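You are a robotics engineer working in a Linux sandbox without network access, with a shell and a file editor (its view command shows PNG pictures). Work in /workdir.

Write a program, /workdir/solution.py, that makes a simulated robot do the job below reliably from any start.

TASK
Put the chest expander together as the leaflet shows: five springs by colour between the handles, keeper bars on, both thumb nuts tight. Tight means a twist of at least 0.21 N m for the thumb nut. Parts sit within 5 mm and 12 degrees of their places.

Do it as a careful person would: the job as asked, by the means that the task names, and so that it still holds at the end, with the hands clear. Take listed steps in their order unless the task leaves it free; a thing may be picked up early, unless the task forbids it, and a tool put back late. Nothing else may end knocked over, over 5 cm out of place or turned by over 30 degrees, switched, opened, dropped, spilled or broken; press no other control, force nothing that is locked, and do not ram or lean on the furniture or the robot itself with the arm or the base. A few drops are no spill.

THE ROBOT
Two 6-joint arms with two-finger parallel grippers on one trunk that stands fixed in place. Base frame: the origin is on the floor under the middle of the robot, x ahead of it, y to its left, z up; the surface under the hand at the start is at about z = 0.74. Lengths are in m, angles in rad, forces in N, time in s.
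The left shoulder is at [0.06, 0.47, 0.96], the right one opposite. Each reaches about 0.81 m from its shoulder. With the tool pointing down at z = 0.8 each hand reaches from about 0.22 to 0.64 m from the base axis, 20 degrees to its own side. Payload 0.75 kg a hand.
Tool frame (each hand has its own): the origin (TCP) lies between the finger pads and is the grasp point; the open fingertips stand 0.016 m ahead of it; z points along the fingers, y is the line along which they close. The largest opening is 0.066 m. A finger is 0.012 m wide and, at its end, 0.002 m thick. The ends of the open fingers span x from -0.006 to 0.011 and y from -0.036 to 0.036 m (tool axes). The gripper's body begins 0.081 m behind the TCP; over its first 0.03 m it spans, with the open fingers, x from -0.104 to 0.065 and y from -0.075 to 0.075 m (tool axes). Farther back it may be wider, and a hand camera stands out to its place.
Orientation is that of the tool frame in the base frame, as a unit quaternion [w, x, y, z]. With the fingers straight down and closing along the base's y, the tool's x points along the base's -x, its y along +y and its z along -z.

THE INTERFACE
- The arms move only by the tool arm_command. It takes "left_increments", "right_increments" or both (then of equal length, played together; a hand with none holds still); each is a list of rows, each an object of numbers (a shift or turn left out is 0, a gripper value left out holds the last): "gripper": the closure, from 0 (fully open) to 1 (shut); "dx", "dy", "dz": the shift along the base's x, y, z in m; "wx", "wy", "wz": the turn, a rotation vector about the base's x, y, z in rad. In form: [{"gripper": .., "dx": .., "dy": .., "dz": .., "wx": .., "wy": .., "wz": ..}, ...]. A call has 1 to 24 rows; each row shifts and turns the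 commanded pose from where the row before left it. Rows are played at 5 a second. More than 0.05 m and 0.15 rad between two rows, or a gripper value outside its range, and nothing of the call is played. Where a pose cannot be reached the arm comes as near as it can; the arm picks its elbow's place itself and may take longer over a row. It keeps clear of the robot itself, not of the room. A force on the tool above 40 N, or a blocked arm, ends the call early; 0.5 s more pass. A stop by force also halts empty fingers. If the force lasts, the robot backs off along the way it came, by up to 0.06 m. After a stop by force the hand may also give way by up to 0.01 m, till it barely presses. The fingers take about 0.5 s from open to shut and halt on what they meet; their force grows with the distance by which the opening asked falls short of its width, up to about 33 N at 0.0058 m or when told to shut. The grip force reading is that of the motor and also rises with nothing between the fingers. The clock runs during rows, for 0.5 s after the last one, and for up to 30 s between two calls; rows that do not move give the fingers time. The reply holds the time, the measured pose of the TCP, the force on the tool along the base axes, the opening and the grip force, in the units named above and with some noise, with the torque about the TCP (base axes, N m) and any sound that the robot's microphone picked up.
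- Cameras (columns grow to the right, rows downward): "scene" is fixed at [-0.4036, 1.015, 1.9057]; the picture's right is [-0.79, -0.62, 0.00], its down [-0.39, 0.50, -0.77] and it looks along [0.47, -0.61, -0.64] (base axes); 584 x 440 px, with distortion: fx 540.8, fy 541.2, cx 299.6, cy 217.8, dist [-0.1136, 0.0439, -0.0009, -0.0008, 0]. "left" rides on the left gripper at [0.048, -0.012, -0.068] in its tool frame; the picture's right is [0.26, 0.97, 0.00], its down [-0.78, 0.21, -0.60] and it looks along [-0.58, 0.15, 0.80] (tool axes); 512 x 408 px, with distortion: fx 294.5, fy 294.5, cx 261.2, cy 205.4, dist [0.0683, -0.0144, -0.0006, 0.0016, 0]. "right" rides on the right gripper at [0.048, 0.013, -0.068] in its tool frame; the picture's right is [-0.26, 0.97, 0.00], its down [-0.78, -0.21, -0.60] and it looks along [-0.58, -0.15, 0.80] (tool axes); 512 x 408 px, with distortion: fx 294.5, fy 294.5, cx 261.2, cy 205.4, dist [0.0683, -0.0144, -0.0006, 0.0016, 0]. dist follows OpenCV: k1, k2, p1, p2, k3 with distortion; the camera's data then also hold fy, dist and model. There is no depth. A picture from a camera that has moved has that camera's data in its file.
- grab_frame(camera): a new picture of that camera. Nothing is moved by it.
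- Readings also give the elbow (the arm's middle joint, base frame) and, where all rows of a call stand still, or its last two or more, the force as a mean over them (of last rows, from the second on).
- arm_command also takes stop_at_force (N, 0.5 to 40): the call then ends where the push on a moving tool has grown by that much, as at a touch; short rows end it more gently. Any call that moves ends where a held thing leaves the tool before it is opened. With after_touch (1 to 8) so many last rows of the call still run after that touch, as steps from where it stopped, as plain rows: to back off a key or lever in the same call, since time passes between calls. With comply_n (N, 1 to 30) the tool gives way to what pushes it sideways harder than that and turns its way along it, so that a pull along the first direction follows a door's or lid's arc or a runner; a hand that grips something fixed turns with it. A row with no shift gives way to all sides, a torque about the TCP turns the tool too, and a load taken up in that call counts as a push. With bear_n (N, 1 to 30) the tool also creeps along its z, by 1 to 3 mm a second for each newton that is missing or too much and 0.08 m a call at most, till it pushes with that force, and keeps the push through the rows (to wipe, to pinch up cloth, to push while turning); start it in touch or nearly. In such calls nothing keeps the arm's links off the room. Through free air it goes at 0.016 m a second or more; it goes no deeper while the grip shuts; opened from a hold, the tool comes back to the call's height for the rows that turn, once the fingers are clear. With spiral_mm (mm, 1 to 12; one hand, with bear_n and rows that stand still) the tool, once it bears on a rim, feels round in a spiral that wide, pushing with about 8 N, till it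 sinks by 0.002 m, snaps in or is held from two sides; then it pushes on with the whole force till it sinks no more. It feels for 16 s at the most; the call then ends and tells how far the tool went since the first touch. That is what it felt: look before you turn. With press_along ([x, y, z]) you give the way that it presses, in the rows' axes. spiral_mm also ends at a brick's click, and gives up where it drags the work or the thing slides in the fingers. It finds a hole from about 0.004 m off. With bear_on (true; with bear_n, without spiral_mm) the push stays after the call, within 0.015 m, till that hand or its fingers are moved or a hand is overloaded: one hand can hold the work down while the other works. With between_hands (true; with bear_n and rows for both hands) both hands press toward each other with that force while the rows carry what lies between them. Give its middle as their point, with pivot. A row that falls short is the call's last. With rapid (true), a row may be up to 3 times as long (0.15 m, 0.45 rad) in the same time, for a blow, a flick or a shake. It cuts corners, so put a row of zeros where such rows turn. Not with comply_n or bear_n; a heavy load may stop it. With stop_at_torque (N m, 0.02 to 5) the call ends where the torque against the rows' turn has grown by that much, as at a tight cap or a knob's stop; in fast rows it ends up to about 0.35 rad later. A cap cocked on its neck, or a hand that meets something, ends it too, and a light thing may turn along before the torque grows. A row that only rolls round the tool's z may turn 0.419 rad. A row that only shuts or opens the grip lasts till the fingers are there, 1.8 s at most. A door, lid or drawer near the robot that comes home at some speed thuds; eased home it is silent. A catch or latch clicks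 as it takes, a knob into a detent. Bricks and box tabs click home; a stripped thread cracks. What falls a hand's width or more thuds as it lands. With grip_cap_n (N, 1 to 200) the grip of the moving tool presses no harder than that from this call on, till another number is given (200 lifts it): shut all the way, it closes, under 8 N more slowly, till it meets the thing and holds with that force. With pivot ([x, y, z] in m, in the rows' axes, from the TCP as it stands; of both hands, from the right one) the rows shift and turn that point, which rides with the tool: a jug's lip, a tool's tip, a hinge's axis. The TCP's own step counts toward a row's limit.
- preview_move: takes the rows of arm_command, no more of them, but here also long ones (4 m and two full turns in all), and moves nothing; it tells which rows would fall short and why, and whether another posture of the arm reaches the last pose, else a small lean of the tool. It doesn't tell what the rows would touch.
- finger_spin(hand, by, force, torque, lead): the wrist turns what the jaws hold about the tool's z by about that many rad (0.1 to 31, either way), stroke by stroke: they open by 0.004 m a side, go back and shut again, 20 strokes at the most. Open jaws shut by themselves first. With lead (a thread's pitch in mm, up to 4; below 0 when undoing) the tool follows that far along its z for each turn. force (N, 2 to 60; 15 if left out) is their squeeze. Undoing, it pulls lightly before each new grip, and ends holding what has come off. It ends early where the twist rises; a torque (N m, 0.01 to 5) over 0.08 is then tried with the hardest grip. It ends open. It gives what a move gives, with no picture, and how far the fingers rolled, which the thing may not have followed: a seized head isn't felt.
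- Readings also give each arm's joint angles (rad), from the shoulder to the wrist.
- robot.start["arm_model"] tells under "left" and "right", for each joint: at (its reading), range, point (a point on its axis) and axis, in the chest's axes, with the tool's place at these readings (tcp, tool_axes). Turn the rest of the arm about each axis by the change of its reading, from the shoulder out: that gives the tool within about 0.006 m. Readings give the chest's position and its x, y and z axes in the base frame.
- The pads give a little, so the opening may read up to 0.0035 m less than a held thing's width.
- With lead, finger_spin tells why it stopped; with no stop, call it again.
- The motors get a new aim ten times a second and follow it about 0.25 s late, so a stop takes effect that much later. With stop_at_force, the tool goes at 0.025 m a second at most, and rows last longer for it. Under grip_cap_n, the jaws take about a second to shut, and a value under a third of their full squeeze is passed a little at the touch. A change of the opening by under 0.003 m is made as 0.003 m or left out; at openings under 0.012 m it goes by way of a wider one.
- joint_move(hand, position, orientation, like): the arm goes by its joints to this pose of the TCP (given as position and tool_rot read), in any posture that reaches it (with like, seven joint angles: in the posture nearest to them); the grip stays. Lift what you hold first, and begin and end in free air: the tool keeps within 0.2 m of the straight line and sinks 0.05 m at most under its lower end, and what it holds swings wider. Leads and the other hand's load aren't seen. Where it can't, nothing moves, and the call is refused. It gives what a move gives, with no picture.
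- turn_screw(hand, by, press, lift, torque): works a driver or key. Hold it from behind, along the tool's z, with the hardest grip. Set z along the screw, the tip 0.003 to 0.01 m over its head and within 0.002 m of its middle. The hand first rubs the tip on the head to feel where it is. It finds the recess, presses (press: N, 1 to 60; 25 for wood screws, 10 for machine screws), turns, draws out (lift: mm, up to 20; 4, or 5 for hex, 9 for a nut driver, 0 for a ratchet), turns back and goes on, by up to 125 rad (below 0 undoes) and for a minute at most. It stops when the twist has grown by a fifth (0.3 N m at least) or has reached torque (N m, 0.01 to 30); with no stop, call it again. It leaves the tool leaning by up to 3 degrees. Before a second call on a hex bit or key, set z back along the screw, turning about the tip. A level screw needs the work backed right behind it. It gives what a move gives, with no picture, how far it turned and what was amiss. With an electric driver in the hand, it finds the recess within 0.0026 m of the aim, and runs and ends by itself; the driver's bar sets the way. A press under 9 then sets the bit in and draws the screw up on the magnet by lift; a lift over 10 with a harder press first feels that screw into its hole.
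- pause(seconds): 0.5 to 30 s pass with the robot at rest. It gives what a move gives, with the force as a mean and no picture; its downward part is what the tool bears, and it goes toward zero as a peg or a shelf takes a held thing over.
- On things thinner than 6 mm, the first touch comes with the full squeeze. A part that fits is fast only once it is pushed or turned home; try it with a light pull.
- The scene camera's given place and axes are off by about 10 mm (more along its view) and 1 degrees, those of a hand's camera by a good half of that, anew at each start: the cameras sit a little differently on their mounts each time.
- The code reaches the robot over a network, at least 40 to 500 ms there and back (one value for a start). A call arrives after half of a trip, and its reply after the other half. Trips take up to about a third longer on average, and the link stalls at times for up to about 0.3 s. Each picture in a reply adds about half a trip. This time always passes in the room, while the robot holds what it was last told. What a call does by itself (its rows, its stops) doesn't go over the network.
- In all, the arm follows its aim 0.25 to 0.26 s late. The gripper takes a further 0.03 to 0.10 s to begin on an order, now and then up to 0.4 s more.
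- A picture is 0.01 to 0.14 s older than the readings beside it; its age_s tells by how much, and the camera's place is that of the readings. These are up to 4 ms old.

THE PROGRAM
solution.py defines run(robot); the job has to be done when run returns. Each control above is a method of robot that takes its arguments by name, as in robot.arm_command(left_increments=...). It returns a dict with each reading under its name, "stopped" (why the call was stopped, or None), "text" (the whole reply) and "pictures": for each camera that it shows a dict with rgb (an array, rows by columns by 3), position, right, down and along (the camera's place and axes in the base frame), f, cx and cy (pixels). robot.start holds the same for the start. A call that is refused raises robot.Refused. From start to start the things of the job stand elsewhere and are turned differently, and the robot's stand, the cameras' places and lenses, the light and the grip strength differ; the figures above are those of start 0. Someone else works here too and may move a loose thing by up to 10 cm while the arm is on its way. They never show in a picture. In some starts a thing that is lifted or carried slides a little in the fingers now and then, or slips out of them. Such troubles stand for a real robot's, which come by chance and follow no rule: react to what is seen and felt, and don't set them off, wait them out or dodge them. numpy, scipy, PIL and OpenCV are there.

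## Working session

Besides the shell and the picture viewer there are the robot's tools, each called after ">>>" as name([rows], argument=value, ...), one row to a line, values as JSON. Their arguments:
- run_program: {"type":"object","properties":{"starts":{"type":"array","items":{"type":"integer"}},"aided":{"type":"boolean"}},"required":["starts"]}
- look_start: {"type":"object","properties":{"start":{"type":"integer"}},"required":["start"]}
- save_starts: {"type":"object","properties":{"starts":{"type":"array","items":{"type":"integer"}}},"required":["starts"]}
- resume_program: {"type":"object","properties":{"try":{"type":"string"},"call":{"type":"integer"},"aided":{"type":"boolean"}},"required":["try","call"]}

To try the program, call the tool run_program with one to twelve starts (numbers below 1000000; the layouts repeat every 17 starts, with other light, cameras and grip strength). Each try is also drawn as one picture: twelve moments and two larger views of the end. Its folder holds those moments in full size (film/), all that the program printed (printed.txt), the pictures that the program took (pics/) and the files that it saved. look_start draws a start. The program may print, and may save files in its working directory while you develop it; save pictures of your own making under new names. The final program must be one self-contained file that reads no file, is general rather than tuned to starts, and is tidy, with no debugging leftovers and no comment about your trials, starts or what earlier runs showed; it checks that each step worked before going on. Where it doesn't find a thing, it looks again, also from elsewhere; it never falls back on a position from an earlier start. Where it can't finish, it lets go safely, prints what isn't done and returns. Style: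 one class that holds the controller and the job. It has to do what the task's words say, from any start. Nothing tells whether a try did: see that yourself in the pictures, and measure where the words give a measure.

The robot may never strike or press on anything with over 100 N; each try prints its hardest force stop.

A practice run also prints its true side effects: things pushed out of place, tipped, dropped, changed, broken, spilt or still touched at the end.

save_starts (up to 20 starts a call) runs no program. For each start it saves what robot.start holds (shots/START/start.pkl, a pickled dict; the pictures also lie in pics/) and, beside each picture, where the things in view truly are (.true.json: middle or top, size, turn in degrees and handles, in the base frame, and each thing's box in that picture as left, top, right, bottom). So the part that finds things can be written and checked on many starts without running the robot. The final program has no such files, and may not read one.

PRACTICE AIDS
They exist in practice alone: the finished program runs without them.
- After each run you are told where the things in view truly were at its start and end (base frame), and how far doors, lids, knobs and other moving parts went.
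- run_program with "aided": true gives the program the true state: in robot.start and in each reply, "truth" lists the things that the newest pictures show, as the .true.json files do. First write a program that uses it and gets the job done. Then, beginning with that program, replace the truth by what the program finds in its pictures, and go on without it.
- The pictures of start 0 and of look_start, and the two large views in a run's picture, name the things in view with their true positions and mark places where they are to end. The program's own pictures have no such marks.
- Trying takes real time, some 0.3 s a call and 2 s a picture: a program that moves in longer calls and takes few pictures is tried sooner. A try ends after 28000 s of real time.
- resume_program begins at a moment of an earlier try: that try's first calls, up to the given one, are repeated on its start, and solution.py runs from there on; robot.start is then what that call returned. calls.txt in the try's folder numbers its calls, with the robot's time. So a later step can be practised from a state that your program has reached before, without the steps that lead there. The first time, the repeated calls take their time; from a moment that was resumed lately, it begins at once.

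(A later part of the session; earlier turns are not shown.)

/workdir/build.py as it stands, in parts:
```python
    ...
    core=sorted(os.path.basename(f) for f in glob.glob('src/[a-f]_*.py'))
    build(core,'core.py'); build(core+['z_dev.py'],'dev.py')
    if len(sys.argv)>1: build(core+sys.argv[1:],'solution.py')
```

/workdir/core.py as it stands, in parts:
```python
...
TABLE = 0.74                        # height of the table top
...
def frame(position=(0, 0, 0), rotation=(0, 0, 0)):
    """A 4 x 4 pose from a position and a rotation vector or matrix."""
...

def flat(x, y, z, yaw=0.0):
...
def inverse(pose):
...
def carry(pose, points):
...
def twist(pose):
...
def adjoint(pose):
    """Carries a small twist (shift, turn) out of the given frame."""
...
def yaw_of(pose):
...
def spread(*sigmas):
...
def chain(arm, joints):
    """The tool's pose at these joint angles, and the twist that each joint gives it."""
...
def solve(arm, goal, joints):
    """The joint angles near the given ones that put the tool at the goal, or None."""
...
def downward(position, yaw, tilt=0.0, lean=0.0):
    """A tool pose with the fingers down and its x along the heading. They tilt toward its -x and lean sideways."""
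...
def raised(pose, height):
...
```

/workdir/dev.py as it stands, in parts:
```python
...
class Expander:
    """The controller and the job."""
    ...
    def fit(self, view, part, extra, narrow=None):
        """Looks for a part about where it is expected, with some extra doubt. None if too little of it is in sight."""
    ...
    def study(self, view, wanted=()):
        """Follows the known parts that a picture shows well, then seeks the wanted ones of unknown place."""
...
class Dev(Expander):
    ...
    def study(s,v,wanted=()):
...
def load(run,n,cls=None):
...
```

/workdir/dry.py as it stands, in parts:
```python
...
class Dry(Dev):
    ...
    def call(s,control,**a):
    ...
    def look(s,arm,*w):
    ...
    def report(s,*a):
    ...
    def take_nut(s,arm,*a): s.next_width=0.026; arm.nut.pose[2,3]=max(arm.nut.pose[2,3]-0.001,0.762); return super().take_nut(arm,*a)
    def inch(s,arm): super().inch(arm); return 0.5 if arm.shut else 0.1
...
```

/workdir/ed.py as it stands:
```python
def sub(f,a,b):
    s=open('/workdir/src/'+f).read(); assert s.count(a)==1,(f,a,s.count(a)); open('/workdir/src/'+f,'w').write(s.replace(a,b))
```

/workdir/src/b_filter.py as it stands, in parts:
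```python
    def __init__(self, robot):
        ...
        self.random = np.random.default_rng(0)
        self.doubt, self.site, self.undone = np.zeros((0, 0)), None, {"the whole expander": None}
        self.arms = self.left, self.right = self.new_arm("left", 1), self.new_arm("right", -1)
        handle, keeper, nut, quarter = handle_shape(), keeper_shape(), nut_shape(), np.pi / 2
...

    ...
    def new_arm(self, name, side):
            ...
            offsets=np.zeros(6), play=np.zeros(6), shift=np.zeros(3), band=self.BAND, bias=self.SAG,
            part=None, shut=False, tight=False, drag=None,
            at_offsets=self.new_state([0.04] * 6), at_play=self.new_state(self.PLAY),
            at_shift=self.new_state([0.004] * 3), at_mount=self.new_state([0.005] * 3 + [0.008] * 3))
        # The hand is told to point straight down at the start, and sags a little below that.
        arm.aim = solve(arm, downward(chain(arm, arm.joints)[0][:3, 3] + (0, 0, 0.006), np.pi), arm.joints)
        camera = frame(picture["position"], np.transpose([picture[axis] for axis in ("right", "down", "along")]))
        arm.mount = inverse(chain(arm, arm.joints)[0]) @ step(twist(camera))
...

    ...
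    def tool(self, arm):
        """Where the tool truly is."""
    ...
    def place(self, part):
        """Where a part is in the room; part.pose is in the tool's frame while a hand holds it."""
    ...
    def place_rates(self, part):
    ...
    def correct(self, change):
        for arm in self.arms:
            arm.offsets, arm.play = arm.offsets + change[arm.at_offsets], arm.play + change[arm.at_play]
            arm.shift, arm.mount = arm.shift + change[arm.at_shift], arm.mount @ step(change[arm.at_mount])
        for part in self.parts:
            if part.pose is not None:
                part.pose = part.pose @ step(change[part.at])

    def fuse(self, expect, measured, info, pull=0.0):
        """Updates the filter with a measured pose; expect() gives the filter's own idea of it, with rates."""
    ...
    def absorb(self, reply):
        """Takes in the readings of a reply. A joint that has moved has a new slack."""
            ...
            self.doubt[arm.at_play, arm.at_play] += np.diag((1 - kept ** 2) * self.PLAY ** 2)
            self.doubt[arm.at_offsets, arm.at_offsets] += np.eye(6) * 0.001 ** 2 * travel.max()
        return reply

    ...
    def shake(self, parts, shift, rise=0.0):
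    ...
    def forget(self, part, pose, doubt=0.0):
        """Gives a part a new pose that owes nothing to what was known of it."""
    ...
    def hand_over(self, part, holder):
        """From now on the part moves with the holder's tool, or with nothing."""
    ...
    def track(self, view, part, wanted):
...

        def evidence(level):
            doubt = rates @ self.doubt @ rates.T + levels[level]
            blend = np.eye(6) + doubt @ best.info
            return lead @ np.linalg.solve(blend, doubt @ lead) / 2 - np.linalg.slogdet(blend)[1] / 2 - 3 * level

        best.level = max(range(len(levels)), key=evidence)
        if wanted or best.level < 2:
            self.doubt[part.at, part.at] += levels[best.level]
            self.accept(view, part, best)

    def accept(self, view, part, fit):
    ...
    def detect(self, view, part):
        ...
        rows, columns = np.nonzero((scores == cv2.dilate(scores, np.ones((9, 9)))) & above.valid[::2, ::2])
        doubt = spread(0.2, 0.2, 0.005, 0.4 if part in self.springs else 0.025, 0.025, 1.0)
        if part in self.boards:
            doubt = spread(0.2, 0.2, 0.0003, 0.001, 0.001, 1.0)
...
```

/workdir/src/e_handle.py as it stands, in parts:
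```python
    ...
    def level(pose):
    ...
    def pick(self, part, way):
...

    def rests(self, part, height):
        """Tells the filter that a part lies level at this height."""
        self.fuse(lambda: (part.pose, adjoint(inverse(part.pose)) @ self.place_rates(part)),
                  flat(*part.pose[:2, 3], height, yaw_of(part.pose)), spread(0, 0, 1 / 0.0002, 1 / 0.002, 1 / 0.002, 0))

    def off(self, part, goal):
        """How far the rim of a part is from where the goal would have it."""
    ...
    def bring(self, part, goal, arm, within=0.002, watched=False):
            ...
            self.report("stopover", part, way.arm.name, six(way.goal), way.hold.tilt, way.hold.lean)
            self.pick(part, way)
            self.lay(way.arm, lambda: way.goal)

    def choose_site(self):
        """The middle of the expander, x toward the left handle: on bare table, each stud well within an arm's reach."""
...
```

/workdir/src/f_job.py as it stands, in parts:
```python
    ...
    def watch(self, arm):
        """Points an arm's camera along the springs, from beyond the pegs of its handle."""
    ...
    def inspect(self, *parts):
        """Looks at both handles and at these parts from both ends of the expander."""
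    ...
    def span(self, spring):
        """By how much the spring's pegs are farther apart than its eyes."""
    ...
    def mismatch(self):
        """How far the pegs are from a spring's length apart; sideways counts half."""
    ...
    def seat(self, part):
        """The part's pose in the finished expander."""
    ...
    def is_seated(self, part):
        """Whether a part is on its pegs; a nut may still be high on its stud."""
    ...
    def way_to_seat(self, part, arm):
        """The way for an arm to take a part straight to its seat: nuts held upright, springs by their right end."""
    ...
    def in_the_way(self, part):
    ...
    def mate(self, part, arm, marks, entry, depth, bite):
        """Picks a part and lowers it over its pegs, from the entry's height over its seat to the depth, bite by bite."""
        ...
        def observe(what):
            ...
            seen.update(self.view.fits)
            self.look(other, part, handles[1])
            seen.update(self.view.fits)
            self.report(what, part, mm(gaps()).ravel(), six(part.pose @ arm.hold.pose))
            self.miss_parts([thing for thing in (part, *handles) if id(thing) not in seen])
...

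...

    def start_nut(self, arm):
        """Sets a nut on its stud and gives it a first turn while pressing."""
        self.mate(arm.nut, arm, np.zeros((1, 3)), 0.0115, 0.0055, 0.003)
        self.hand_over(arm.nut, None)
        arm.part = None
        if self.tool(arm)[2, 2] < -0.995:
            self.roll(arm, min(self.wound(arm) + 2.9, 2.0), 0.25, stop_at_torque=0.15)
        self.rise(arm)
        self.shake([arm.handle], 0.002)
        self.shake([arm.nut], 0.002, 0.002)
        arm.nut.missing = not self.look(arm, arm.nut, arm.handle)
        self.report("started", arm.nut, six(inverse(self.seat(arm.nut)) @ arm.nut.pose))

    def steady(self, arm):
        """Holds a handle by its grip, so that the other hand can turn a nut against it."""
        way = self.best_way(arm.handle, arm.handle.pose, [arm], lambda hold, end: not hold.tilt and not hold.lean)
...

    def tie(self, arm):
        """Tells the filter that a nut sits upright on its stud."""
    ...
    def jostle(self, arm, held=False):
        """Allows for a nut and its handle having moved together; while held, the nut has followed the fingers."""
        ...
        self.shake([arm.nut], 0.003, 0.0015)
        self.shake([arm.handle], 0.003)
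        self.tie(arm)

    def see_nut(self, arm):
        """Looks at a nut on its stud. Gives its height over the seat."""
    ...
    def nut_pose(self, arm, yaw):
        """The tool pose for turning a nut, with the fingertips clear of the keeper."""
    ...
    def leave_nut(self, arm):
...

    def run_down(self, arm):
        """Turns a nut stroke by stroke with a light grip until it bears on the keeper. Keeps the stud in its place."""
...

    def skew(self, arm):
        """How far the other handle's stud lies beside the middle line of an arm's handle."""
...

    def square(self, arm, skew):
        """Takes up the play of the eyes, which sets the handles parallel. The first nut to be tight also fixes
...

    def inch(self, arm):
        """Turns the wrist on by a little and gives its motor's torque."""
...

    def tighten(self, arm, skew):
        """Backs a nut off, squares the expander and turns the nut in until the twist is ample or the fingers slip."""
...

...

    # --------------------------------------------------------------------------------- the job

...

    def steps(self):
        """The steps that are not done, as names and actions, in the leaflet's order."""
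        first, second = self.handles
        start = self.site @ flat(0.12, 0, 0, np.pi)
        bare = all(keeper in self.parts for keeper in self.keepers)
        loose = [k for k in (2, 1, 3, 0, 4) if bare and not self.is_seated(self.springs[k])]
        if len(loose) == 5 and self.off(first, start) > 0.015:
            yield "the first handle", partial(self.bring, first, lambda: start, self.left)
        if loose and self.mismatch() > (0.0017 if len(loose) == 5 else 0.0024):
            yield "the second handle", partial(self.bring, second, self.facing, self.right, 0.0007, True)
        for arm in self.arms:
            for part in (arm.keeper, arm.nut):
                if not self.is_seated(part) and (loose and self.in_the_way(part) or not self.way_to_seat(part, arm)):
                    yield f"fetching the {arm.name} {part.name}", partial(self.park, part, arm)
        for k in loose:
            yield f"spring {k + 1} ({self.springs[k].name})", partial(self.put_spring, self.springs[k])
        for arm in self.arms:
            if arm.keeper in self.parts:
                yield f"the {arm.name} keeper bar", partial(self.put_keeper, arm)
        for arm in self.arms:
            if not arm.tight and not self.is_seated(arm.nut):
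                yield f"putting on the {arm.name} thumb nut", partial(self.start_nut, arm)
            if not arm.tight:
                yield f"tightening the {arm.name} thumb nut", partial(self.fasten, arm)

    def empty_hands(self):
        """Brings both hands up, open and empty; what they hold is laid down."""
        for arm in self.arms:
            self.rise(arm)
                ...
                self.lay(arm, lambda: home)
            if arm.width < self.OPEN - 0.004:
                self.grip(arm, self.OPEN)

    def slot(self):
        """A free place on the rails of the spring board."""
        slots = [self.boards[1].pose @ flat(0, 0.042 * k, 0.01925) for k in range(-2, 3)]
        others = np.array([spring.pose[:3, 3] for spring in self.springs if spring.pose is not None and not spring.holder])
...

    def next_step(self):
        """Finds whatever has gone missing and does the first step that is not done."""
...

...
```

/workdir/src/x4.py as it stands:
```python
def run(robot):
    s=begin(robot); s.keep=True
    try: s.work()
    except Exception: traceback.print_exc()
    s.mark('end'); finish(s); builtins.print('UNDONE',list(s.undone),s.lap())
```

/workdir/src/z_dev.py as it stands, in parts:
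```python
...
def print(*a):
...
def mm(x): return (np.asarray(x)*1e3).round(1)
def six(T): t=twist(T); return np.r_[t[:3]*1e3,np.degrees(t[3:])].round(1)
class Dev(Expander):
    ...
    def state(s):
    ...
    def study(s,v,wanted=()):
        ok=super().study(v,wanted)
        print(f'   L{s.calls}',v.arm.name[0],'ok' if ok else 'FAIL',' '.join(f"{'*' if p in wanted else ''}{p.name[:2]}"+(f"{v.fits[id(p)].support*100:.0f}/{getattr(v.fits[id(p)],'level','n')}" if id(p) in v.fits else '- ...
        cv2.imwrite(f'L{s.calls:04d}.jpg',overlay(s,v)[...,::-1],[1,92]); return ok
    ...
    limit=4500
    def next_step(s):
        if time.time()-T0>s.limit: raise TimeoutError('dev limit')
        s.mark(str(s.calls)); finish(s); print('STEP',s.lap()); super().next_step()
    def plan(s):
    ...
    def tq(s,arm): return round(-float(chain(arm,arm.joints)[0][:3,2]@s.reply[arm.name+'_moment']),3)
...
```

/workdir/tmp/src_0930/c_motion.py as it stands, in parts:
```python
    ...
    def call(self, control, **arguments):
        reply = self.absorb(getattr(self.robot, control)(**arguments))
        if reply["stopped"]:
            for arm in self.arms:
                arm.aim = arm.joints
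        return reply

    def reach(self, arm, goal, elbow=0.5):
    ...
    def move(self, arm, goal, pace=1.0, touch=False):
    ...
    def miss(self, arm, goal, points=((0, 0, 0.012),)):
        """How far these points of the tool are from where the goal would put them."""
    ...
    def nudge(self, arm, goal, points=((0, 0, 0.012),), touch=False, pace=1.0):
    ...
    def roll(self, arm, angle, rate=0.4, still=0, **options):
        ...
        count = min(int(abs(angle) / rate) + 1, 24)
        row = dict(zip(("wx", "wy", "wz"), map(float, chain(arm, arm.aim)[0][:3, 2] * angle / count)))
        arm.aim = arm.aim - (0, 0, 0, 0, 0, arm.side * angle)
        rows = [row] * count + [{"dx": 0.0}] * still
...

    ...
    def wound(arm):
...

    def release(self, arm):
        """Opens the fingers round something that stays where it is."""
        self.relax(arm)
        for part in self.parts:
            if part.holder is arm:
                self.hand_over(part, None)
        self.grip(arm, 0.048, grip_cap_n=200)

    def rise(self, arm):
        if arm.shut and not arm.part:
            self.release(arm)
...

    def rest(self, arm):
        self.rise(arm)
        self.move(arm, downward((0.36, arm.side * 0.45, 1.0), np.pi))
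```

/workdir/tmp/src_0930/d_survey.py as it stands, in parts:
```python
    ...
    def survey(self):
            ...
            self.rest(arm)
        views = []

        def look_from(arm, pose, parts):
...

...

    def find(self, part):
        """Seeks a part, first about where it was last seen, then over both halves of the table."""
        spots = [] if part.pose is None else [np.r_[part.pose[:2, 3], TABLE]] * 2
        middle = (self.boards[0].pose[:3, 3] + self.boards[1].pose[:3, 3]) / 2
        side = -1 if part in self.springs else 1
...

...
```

```bash
cd /workdir; cp -r src tmp/src_1100; cat ed.py; cat > tmp/e1.py <<'E'
import sys; sys.path.insert(0,'/workdir')
from ed import sub
sub('c_motion.py','''        reply = self.absorb(getattr(self.robot, control)(**arguments))
        if reply["stopped"]:
            for arm in self.arms:
                arm.aim = arm.joints
        return reply
''','''        reply = self.absorb(getattr(self.robot, control)(**arguments))
        for arm in self.arms:
            if reply["stopped"] and arm.name + "_increments" in arguments:
                arm.aim, arm.adrift = arm.joints + self.SAG, True
        return reply
''')
sub('c_motion.py','''        row = dict(zip(("wx", "wy", "wz"), map(float, chain(arm, arm.aim)[0][:3, 2] * angle / count)))
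''','''        row = dict(zip(("wx", "wy", "wz"), map(float, -arm.side * chain(arm, arm.aim)[1][3:, 5] * angle / count)))
''')
sub('c_motion.py','''    def release(self, arm):
        """Opens the fingers round something that stays where it is."""
        self.relax(arm)
        for part in self.parts:
            if part.holder is arm:
                self.hand_over(part, None)
        self.grip(arm, 0.048, grip_cap_n=200)
''','''    def release(self, arm):
        """Opens the fingers round a nut on its stud or a handle on the table."""
        self.relax(arm)
        for handle in self.handles:
            if handle.holder is arm:
                self.hand_over(handle, None)
                self.shake([handle], 0.003)
                self.rests(handle, TABLE)
        self.grip(arm, 0.048, grip_cap_n=200)
''')
sub('c_motion.py','''    def rest(self, arm):
        self.rise(arm)
        self.move(arm, downward((0.36, arm.side * 0.45, 1.0), np.pi))
''','''    def rest(self, arm):
        """Takes a hand to its side. If a stop has left the arm with an unknown aim, it is given a known one there."""
        self.rise(arm)
        self.move(arm, downward((0.36, arm.side * 0.45, 1.0), np.pi))
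        if arm.adrift:
            pose = chain(arm, arm.joints + self.SAG)[0]
            arm.aim, arm.bias, arm.adrift = arm.joints + self.SAG, self.SAG, False
            self.call("joint_move", hand=arm.name, position=pose[:3, 3].tolist(), like=self.reply[arm.name + "_joint angles"],
                      orientation=np.roll(Rotation.from_matrix(pose[:3, :3]).as_quat(), 1).tolist())
''')
sub('b_filter.py','''            part=None, shut=False, tight=False, drag=None,
''','''            part=None, shut=False, adrift=True, down=False, tight=False, drag=None, skew=0.0,
''')
sub('b_filter.py','''        # The hand is told to point straight down at the start, and sags a little below that.
        arm.aim = solve(arm, downward(chain(arm, arm.joints)[0][:3, 3] + (0, 0, 0.006), np.pi), arm.joints)
''','''        arm.aim = arm.joints + self.SAG
''')
sub('b_filter.py','''np.eye(6) * 0.001 ** 2 * travel.max()''','''np.eye(6) * 0.001 ** 2 * max(*travel[:5], 0.1 * travel[5])''')
sub('b_filter.py','''        self.doubt, self.site, self.undone = np.zeros((0, 0)), None, {"the whole expander": None}
''','''        self.doubt, self.site, self.undone = np.zeros((0, 0)), None, [("the whole expander", None, None)]
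        self.leeway = 0.003                                     # how far out of square the expander may be
''')
sub('b_filter.py','''        def evidence(level):
            doubt = rates @ self.doubt @ rates.T + levels[level]
            blend = np.eye(6) + doubt @ best.info
            return lead @ np.linalg.solve(blend, doubt @ lead) / 2 - np.linalg.slogdet(blend)[1] / 2 - 3 * level

        best.level = max(range(len(levels)), key=evidence)
        if wanted or best.level < 2:
            self.doubt[part.at, part.at] += levels[best.level]
            self.accept(view, part, best)
''','''        def weigh(level):
            """The evidence for a level of unrest, and by how many deviations the fit would then move the state."""
            doubt = rates @ self.doubt @ rates.T + levels[level]
            blend = np.eye(6) + best.info @ doubt
            pull = np.linalg.solve(blend, lead)
            return lead @ doubt @ pull / 2 - np.linalg.slogdet(blend)[1] / 2 - 3 * level, level, np.sqrt(pull @ doubt @ pull)

        _, best.level, best.surprise = max(map(weigh, range(len(levels))))
        if best.surprise < 6 and (best.level < 2 or wanted and best.support > 0.72):
            self.doubt[part.at, part.at] += levels[best.level]
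            self.accept(view, part, best)
        else:
            self.report("rejected", part, wanted, best.level, round(best.surprise, 1), round(best.support, 2), round(best.share, 2))
''')
sub('b_filter.py','''        doubt = spread(0.2, 0.2, 0.005, 0.4 if part in self.springs else 0.025, 0.025, 1.0)
''','''        doubt = spread(0.2, 0.2, 0.01 if part in self.nuts else 0.005, 0.4 if part in self.springs else 0.025, 0.025, 1.0)
''')
sub('e_handle.py','''    def rests(self, part, height):
        """Tells the filter that a part lies level at this height."""
        self.fuse(lambda: (part.pose, adjoint(inverse(part.pose)) @ self.place_rates(part)),
                  flat(*part.pose[:2, 3], height, yaw_of(part.pose)), spread(0, 0, 1 / 0.0002, 1 / 0.002, 1 / 0.002, 0))
''','''    def rests(self, part, height, within=0.0002):
        """Tells the filter that a part has come to lie level at this height."""
        self.shake([part], 0, 0.01)
        self.fuse(lambda: (part.pose, adjoint(inverse(part.pose)) @ self.place_rates(part)),
                  flat(*part.pose[:2, 3], height, yaw_of(part.pose)), spread(0, 0, 1, 0.1, 0.1, 0) / within ** 2)
''')
sub('d_survey.py','''    def find(self, part):
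        """Seeks a part, first about where it was last seen, then over both halves of the table."""
        spots = [] if part.pose is None else [np.r_[part.pose[:2, 3], TABLE]] * 2
''','''    def find(self, part, afresh=False):
        """Seeks a part, first about where it was last seen, then over both halves of the table."""
        spots = [] if part.pose is None else [np.r_[part.pose[:2, 3], TABLE]] * 2
        if afresh:
            self.forget(part, None)
''')
s=open('/workdir/src/f_job.py').read()
a=s.index('    def start_nut(self, arm):'); b=s.index('    def steady(self, arm):')
s=s[:a]+'''    def start_nut(self, arm):
        """Sets a nut on its stud and gives it a first turn while pressing."""
        self.mate(arm.nut, arm, np.zeros((1, 3)), 0.0115, 0.0055, 0.003)
        self.hand_over(arm.nut, None)
        arm.part = None
        if self.tool(arm)[2, 2] < -0.995:
            self.roll(arm, min(self.wound(arm) + 2.9, 2.0), 0.25)
        self.grip(arm, 0.048)
        self.rise(arm)
        self.shake([arm.handle], 0.002)
        self.shake([arm.nut], 0.002, 0.002)
        arm.nut.missing = not self.look(arm, arm.nut, arm.handle)
        self.report("started", arm.nut, six(inverse(self.seat(arm.nut)) @ arm.nut.pose))

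'''+s[b:]
a=s.index('    def run_down(self, arm):'); b=s.index('    def skew(self, arm):')
s=s[:a]+'''    def come_to_nut(self, arm):
        """Takes hold of the far handle with the other hand, and lowers the open fingers round a nut."""
        self.steady(self.other(arm))
        yaw = yaw_of(arm.handle.pose) + np.pi
        self.travel(arm, raised(self.nut_pose(arm, yaw), 0.02))
        self.grip(arm, 0.048)
        arm.drag = arm.drag or np.mean([self.inch(arm) for _ in range(10)])
        self.jostle(arm)
        self.see_nut(arm)
        self.move(arm, raised(self.nut_pose(arm, yaw), 0.003), pace=0.5)

    def hands_off(self, arm):
        """Lets go of the far handle, lifts both hands and looks at how the expander lies."""
        self.rise(self.other(arm))
        self.rise(arm)
        self.jostle(arm)
        self.rests(arm.handle, TABLE)
        self.inspect()
        self.report("square", arm.nut, mm(self.skew(arm)), mm(self.skew(self.other(arm))), mm(self.span(self.springs[2])))

    def run_down(self, arm):
        """Turns a nut stroke by stroke with a light grip until it bears on the keeper. Keeps the stud in its place."""
        self.come_to_nut(arm)
        home, low = self.level(arm.handle.pose), 0
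        for _ in range(14):
            height = self.take_nut(arm, 2.9, 20)
            aside = carry(inverse(home), carry(self.tool(arm), self.NUT))[1]
            shift = -aside * home[:3, 1] * (abs(aside) > 0.004) - (0, 0, 0.003 * (height > 0.0063))
            if shift.any():
                self.nudge(arm, frame(shift) @ self.tool(arm), touch=True, pace=0.5)
            stopped = self.roll(arm, self.wound(arm) + 2.9, 0.25, stop_at_torque=0.07)
            self.report("stroke", arm.nut, mm(shift), mm(self.miss(arm, self.nut_pose(arm, 0))), self.wound(arm), arm.width, self.tq(arm))
            self.leave_nut(arm)
            low += height < 0.0015
            if stopped or low > 2:
                break
        self.hands_off(arm)
        arm.down = height < 0.0025
        if not arm.down:
            raise RuntimeError("it does not run down")

'''+s[b:]
a=s.index('    def square(self, arm, skew):'); b=s.index('    def inch(self, arm):')
s=s[:a]+'''    def square(self, arm):
        """Takes up the play of the eyes, which sets the handles parallel. The first nut to be tight also fixes
        the angle of the springs, so until then the holding hand steers that angle."""
        other = self.other(arm)
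        push = self.place(other.handle)[:3, 0] * (0.008 if other.tight else -0.008)
        for _ in range(2):
            self.nudge(other, frame(push) @ self.tool(other), touch=True, pace=0.4)
            self.report("drawn", arm.nut, six(self.place(other.handle)), mm(self.miss(arm, self.nut_pose(arm, 0))), self.reply[other.name + "_contact_force"], self.reply[arm.name + "_contact_force"])
        for _ in range(0 if other.tight else 5):
            for hand in self.arms:
                self.doubt[hand.at_play, hand.at_play] += np.diag(self.PLAY ** 2)       # the links give under the pull
            self.look(other, other.handle)
            self.jostle(arm, held=True)
            self.see_nut(arm)
            self.report("skew", arm.nut, mm(self.skew(arm)), mm(self.skew(other)), mm(carry(inverse(self.tool(arm)), arm.nut.pose[:3, 3])))
            if id(arm.handle) not in self.view.fits or abs(self.skew(arm) - arm.skew) < 0.0012:
                break
            self.roll(other, np.clip((arm.skew - self.skew(arm)) / 0.325, -0.1, 0.1), 0.03)

'''+s[b:]
a=s.index('    def tighten(self, arm, skew):'); b=s.index('    # --------------------------------------------------------------------------------- the job')
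s=s[:a]+'''    def tighten(self, arm):
        """Turns the held nut in until the twist is ample or the fingers slip. Gives the greatest twist."""
        readings, twists, pulling = [], np.zeros(1), True
        while self.wound(arm) > -2.9 and not arm.adrift and arm.width > 0.021:
            readings.append(self.inch(arm) - arm.drag)
            twists = np.convolve(readings, np.ones(3) / 3)
            if twists.max() > 1.7 * self.TWIST or (twists > 0.8 * self.TWIST).sum() >= 10:
                break
            if pulling and twists.max() > 0.6 * self.TWIST:
                self.relax(self.other(arm))
                pulling = False
        self.report("tightened", arm.nut, arm.drag, np.round(readings, 2), twists.max(), self.wound(arm), arm.width)
        return twists.max()

    def fasten(self, arm):
        """Backs a nut off, squares the expander and tightens the nut. If the other nut holds the springs askew,
        this one stays loose until that one has been set anew."""
        other = self.other(arm)
        askew = other.tight and abs(self.skew(other)) > self.leeway + 0.001
        self.come_to_nut(arm)
        self.take_nut(arm, 1.0, 200)
        self.roll(arm, -1.1, 0.15)
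        if askew:
            self.leave_nut(arm)
            other.tight, self.leeway = False, self.leeway * 1.2
            return self.hands_off(arm)
        self.square(arm)
        greatest = self.tighten(arm)
        self.leave_nut(arm)
        height = self.see_nut(arm)
        self.hands_off(arm)
        if greatest < 1.2 * self.TWIST or height > 0.003:
            arm.down = greatest > 0.5 * self.TWIST and height < 0.003
            raise RuntimeError("it does not get tight")
        if max(abs(self.skew(arm)), other.tight * abs(self.skew(other))) > self.leeway + 0.001 * other.tight:
            arm.skew, self.leeway = np.clip(arm.skew - 0.7 * self.skew(arm), -0.01, 0.01), self.leeway * 1.1
            raise RuntimeError("the expander is out of square")
        arm.tight = True

'''+s[b:]
a=s.index('    def steps(self):'); b=s.index('    def empty_hands(self):')
s=s[:a]+'''    def steps(self):
        """The steps that are not done, as name, part and action, in the leaflet's order."""
        first, second = self.handles
        start = self.site @ flat(0.12, 0, 0, np.pi)
        bare = all(keeper in self.parts for keeper in self.keepers)
        loose = [k for k in (2, 1, 3, 0, 4) if bare and not self.is_seated(self.springs[k])]
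        if len(loose) == 5 and self.off(first, start) > 0.015:
            yield "the first handle", first, partial(self.bring, first, lambda: start, self.left)
        if loose and self.mismatch() > (0.0017 if len(loose) == 5 else 0.0024):
            yield "the second handle", second, partial(self.bring, second, self.facing, self.right, 0.0007, True)
        for arm in self.arms:
            for part in (arm.keeper, arm.nut):
                if not self.is_seated(part) and (loose and self.in_the_way(part) or not self.way_to_seat(part, arm)):
                    yield f"fetching the {arm.name} {part.name}", part, partial(self.park, part, arm)
        for k in loose:
            yield f"spring {k + 1} ({self.springs[k].name})", self.springs[k], partial(self.put_spring, self.springs[k])
        for arm in self.arms:
            if arm.keeper in self.parts:
                yield f"the {arm.name} keeper bar", arm.keeper, partial(self.put_keeper, arm)
        for arm in self.arms:
            if not arm.down and not self.is_seated(arm.nut):
                yield f"putting on the {arm.name} thumb nut", arm.nut, partial(self.start_nut, arm)
            if not arm.down:
                yield f"running down the {arm.name} thumb nut", arm.nut, partial(self.run_down, arm)
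            if not arm.tight:
                yield f"tightening the {arm.name} thumb nut", arm.nut, partial(self.fasten, arm)

'''+s[b:]
a=s.index('    def next_step(self):')
s=s[:a]+'''    def next_step(self, failures):
        """Finds whatever has gone missing and does the first step that is not done."""
        self.empty_hands()
        if self.site is None:
            self.plan()
        _, suspect, _ = self.undone[0]
        if failures % 3 == 2 and suspect in self.parts:
            for arm in self.arms:
                self.doubt[arm.at_offsets, arm.at_offsets] += np.eye(6) * 0.005 ** 2
            self.find(suspect, afresh=True)
        for part in self.parts:
            if part.pose is None or part.missing:
                self.find(part)
        self.undone = list(self.steps())
        for name, _, action in self.undone[:1]:
            print("Next:", name)
            action()

    def work(self):
        failures = 0
        for _ in range(100):
            if self.undone and failures < 10:
                failures = 0 if self.attempt(partial(self.next_step, failures)) else failures + 1
        for action in (self.empty_hands, self.empty_hands, partial(self.rest, self.left), partial(self.rest, self.right)):
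            self.attempt(action)
        names = [name for name, _, _ in self.undone]
        print("Not done: " + ", ".join(names) if names else "The chest expander is put together.")

    def attempt(self, action):
        """Tells whether the action went through."""
        try:
            action()
        except (RuntimeError, self.robot.Refused) as trouble:
            print("Trouble:", trouble)
            return False
        return True
'''
open('/workdir/src/f_job.py','w').write(s)
sub('f_job.py','''            if arm.width < self.OPEN - 0.004:
                self.grip(arm, self.OPEN)
''','''            if arm.width < self.OPEN - 0.004:
                self.grip(arm, self.OPEN)
        for arm in self.arms:
            if arm.adrift:
                self.rest(arm)
''')
sub('f_job.py','''        self.shake([arm.handle], 0.003)
        self.tie(arm)
''','''        self.shake([arm.handle], 0.003)
        self.rests(arm.handle, TABLE, 0.001)
        self.tie(arm)
''')
sub('f_job.py','''        self.pick(part, way)
        self.watch(other)
''','''        self.pick(part, way)
        if part not in self.nuts:
            self.watch(other)
''')
sub('f_job.py','''            self.look(other, part, handles[1])
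            seen.update(self.view.fits)
''','''            if part not in self.nuts:
                self.look(other, part, handles[1])
                seen.update(self.view.fits)
''')
sub('d_survey.py','''        for arm in self.arms:
            self.grip(arm, self.OPEN)
            self.rest(arm)
        views = []
''','''        views = []
''')
sub('z_dev.py','''    def next_step(s):''','''    def next_step(s,failures):''')
sub('z_dev.py','''super().next_step()''','''super().next_step(failures)''')
sub('z_dev.py','''/{getattr(v.fits[id(p)],'level','n')}"''','''/{getattr(v.fits[id(p)],'level','n')}/{getattr(v.fits[id(p)],'surprise',0):.0f}"''')
sub('x4.py','''list(s.undone)''','''[u[0] for u in s.undone]''')
E
python3 tmp/e1.py && python3 build.py z_dev.py x4.py && python3 -c "import dev"; cat dry.py
```

```text
def sub(f,a,b):
    s=open('/workdir/src/'+f).read(); assert s.count(a)==1,(f,a,s.count(a)); open('/workdir/src/'+f,'w').write(s.replace(a,b))
import sys,json,io
from dev import *
import dev
class Dry(Dev):
    keep=False; verbose=False
    def call(s,control,**a):
        s.calls+=1
        for arm in s.arms:
            rows=a.get(arm.name+'_increments')
            if rows:
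                if 'gripper' in rows[-1]:
                    w=s.OPEN*(1-rows[-1]['gripper']); arm.width=w if w>0.001 else s.next_width
                else: arm.joints=s.target if s.target is not None else arm.aim
        s.reply=dict(s.reply,stopped=None); return s.reply
    def drive(s,arm,target,*a,**k):
        s.target=target; Expander.drive(s,arm,target,*a,**k); s.trace(arm); s.target=None
    def trace(s,arm): s.maxroll=max(getattr(s,'maxroll',0),abs(arm.joints[5])); s.minelb=min(getattr(s,'minelb',9),arm.joints[2])
    def grasp(s,part,way,*a): s.next_width=way.hold.width; print('    grasp',way.arm.name,part.name,'tilt',way.hold.tilt,'lean',way.hold.lean,'round',way.hold.round,'cost %.2f'%way.cost,six(part.pose)[[0,1,5]],'->',six(way.goal)[[0,1,5]]); super().grasp(part,way,*a)
    def look(s,arm,*w):
        s.calls+=2; s.looks+=1; s.view=SimpleNamespace(fits={id(p):1 for p in w})
        for p in w: p.missing=False
        return True
    def report(s,*a):
        if s.verbose: super().report(*a)
    def mark(s,n): pass
    def take_nut(s,arm,*a): s.next_width=0.026; arm.nut.pose[2,3]=max(arm.nut.pose[2,3]-0.001,0.762); return super().take_nut(arm,*a)
    def inch(s,arm): super().inch(arm); return 0.5 if arm.shut else 0.1
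dev.finish=lambda s:None
def make(path):
    d=pickle.load(open(path,'rb')); old=Dev(SimpleNamespace(start=d['start'])); old.restore(d['state'])
    s=Dry(SimpleNamespace(start=d['start'])); s.table=old.table
    for p,q in zip(s.parts,old.parts): p.pose=s.level(q.pose); p.pose[2,3]=TABLE+(0 if q.pose[2,3]<TABLE+0.004 else 0.01925 if p.kind=='spring' else 0.008)
    for a,b in zip(s.arms,old.arms): a.offsets,a.shift,a.mount,a.joints,a.aim=b.offsets,b.shift,b.mount,b.joints,b.joints
    s.survey=lambda:None
    return s
if __name__=='__main__':
  for path in sys.argv[1:]:
    print('=====',path); s=make(path); t=time.time()
    try:
        s.work()
    except Exception: traceback.print_exc()
    print('calls',s.calls,'looks',s.looks,'roll',s.maxroll,'elbow',s.minelb,'cpu',time.time()-t)
```

```bash
cd /workdir; export OMP_NUM_THREADS=1; sed -i 's/    def take_nut(s,arm,\*a)/    def rest(s,arm): arm.adrift=False; super().rest(arm)\n    def take_nut(s,arm,*a)/' dry.py; python3 dry.py runs/009_start1/M_survey.pkl 2>&1 | grep -v "grasp\|STEP" | cut -c1-150; cat > t21.py <<'E'
import sys,glob,collections
from dev import *
import dev
run=sys.argv[1]; rej=[]; sur=[]
class G(Dev):
    def report(s,what,part,*a):
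        if what=='rejected': builtins.print(n,part.name,*a)
for f in sorted(glob.glob(run+'/L*.pkl'))[12:int(sys.argv[3]):int(sys.argv[2])]:
    n=int(f[-8:-4]); s,v=load(run,n,G)
    line=[l for l in open(run+'/log.txt') if l.startswith(f'   L{n} ')][0]
    names={w[1:3] for w in line.split() if w[0]=='*'}
    Expander.study(s,v,[p for p in s.parts if p.pose is not None and p.name[:2] in names and (p.kind=='handle' or p.holder or np.linalg.norm(s.place(p)[:2,3]-s.tool(v.arm)[:2,3])<0.1)])
    sur+=[fit.surprise for fit in v.fits.values()]
builtins.print(np.histogram(sur,[0,1,2,3,4,5,6])[0])
E
(python3 t21.py runs/022_start8 3 400 > tmp/a.txt &  python3 t21.py runs/022_start3 3 400 > tmp/b.txt; wait); cat tmp/a.txt tmp/b.txt
```

```text
===== runs/009_start1/M_survey.pkl
site [408.  72. 740.   0.   0.  90.]
Next: the first handle
Next: the second handle
Next: the second handle
Next: fetching the right keeper bar
Next: fetching the right keeper bar
Next: fetching the right thumb nut
Next: the second handle
Next: fetching the right thumb nut
Next: spring 3 (red spring)
Next: spring 2 (blue spring)
Next: spring 4 (blue spring)
Next: spring 1 (yellow spring)
Next: spring 5 (yellow spring)
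Next: the left keeper bar
Next: the right keeper bar
Next: putting on the left thumb nut
Next: running down the left thumb nut
Next: tightening the left thumb nut
Next: putting on the right thumb nut
Next: running down the right thumb nut
Next: tightening the right thumb nut
Next: tightening the left thumb nut
Next: tightening the right thumb nut
Traceback (most recent call last):
  File "/workdir/dev.py", line 1732, in attempt
    action()
    ~~~~~~^^
  File "/workdir/dev.py", line 1792, in next_step
  File "/workdir/dev.py", line 1717, in next_step
    action()
    ~~~~~~^^
  File "/workdir/dev.py", line 1635, in fasten
    raise RuntimeError("the expander is out of square")
RuntimeError: the expander is out of square

During handling of the above exception, another exception occurred:

Traceback (most recent call last):
  File "/workdir/dry.py", line 41, in <module>
    s.work()
    ~~~~~~^^
  File "/workdir/dev.py", line 1723, in work
    failures = 0 if self.attempt(partial(self.next_step, failures)) else failures + 1
                    ~~~~~~~~~~~~^^^^^^^^^^^^^^^^^^^^^^^^^^^^^^^^^^^
  File "/workdir/dev.py", line 1733, in attempt
    except (RuntimeError, self.robot.Refused) as trouble:
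                          ^^^^^^^^^^^^^^^^^^
AttributeError: 'types.SimpleNamespace' object has no attribute 'Refused'
calls 1021 looks 182 roll 2.949953530273356 elbow 0.6283286527092017 cpu 5.170349359512329
1198 handle True 0 6.5 0.9 0.53
[82 66 28  5  2  1]
330 thumb nut False 2 1.0 0.98 1.0
1126 handle True 0 6.1 0.85 0.53
1397 handle True 0 10.4 0.91 0.49
[91 89 27  6  0  0]
```

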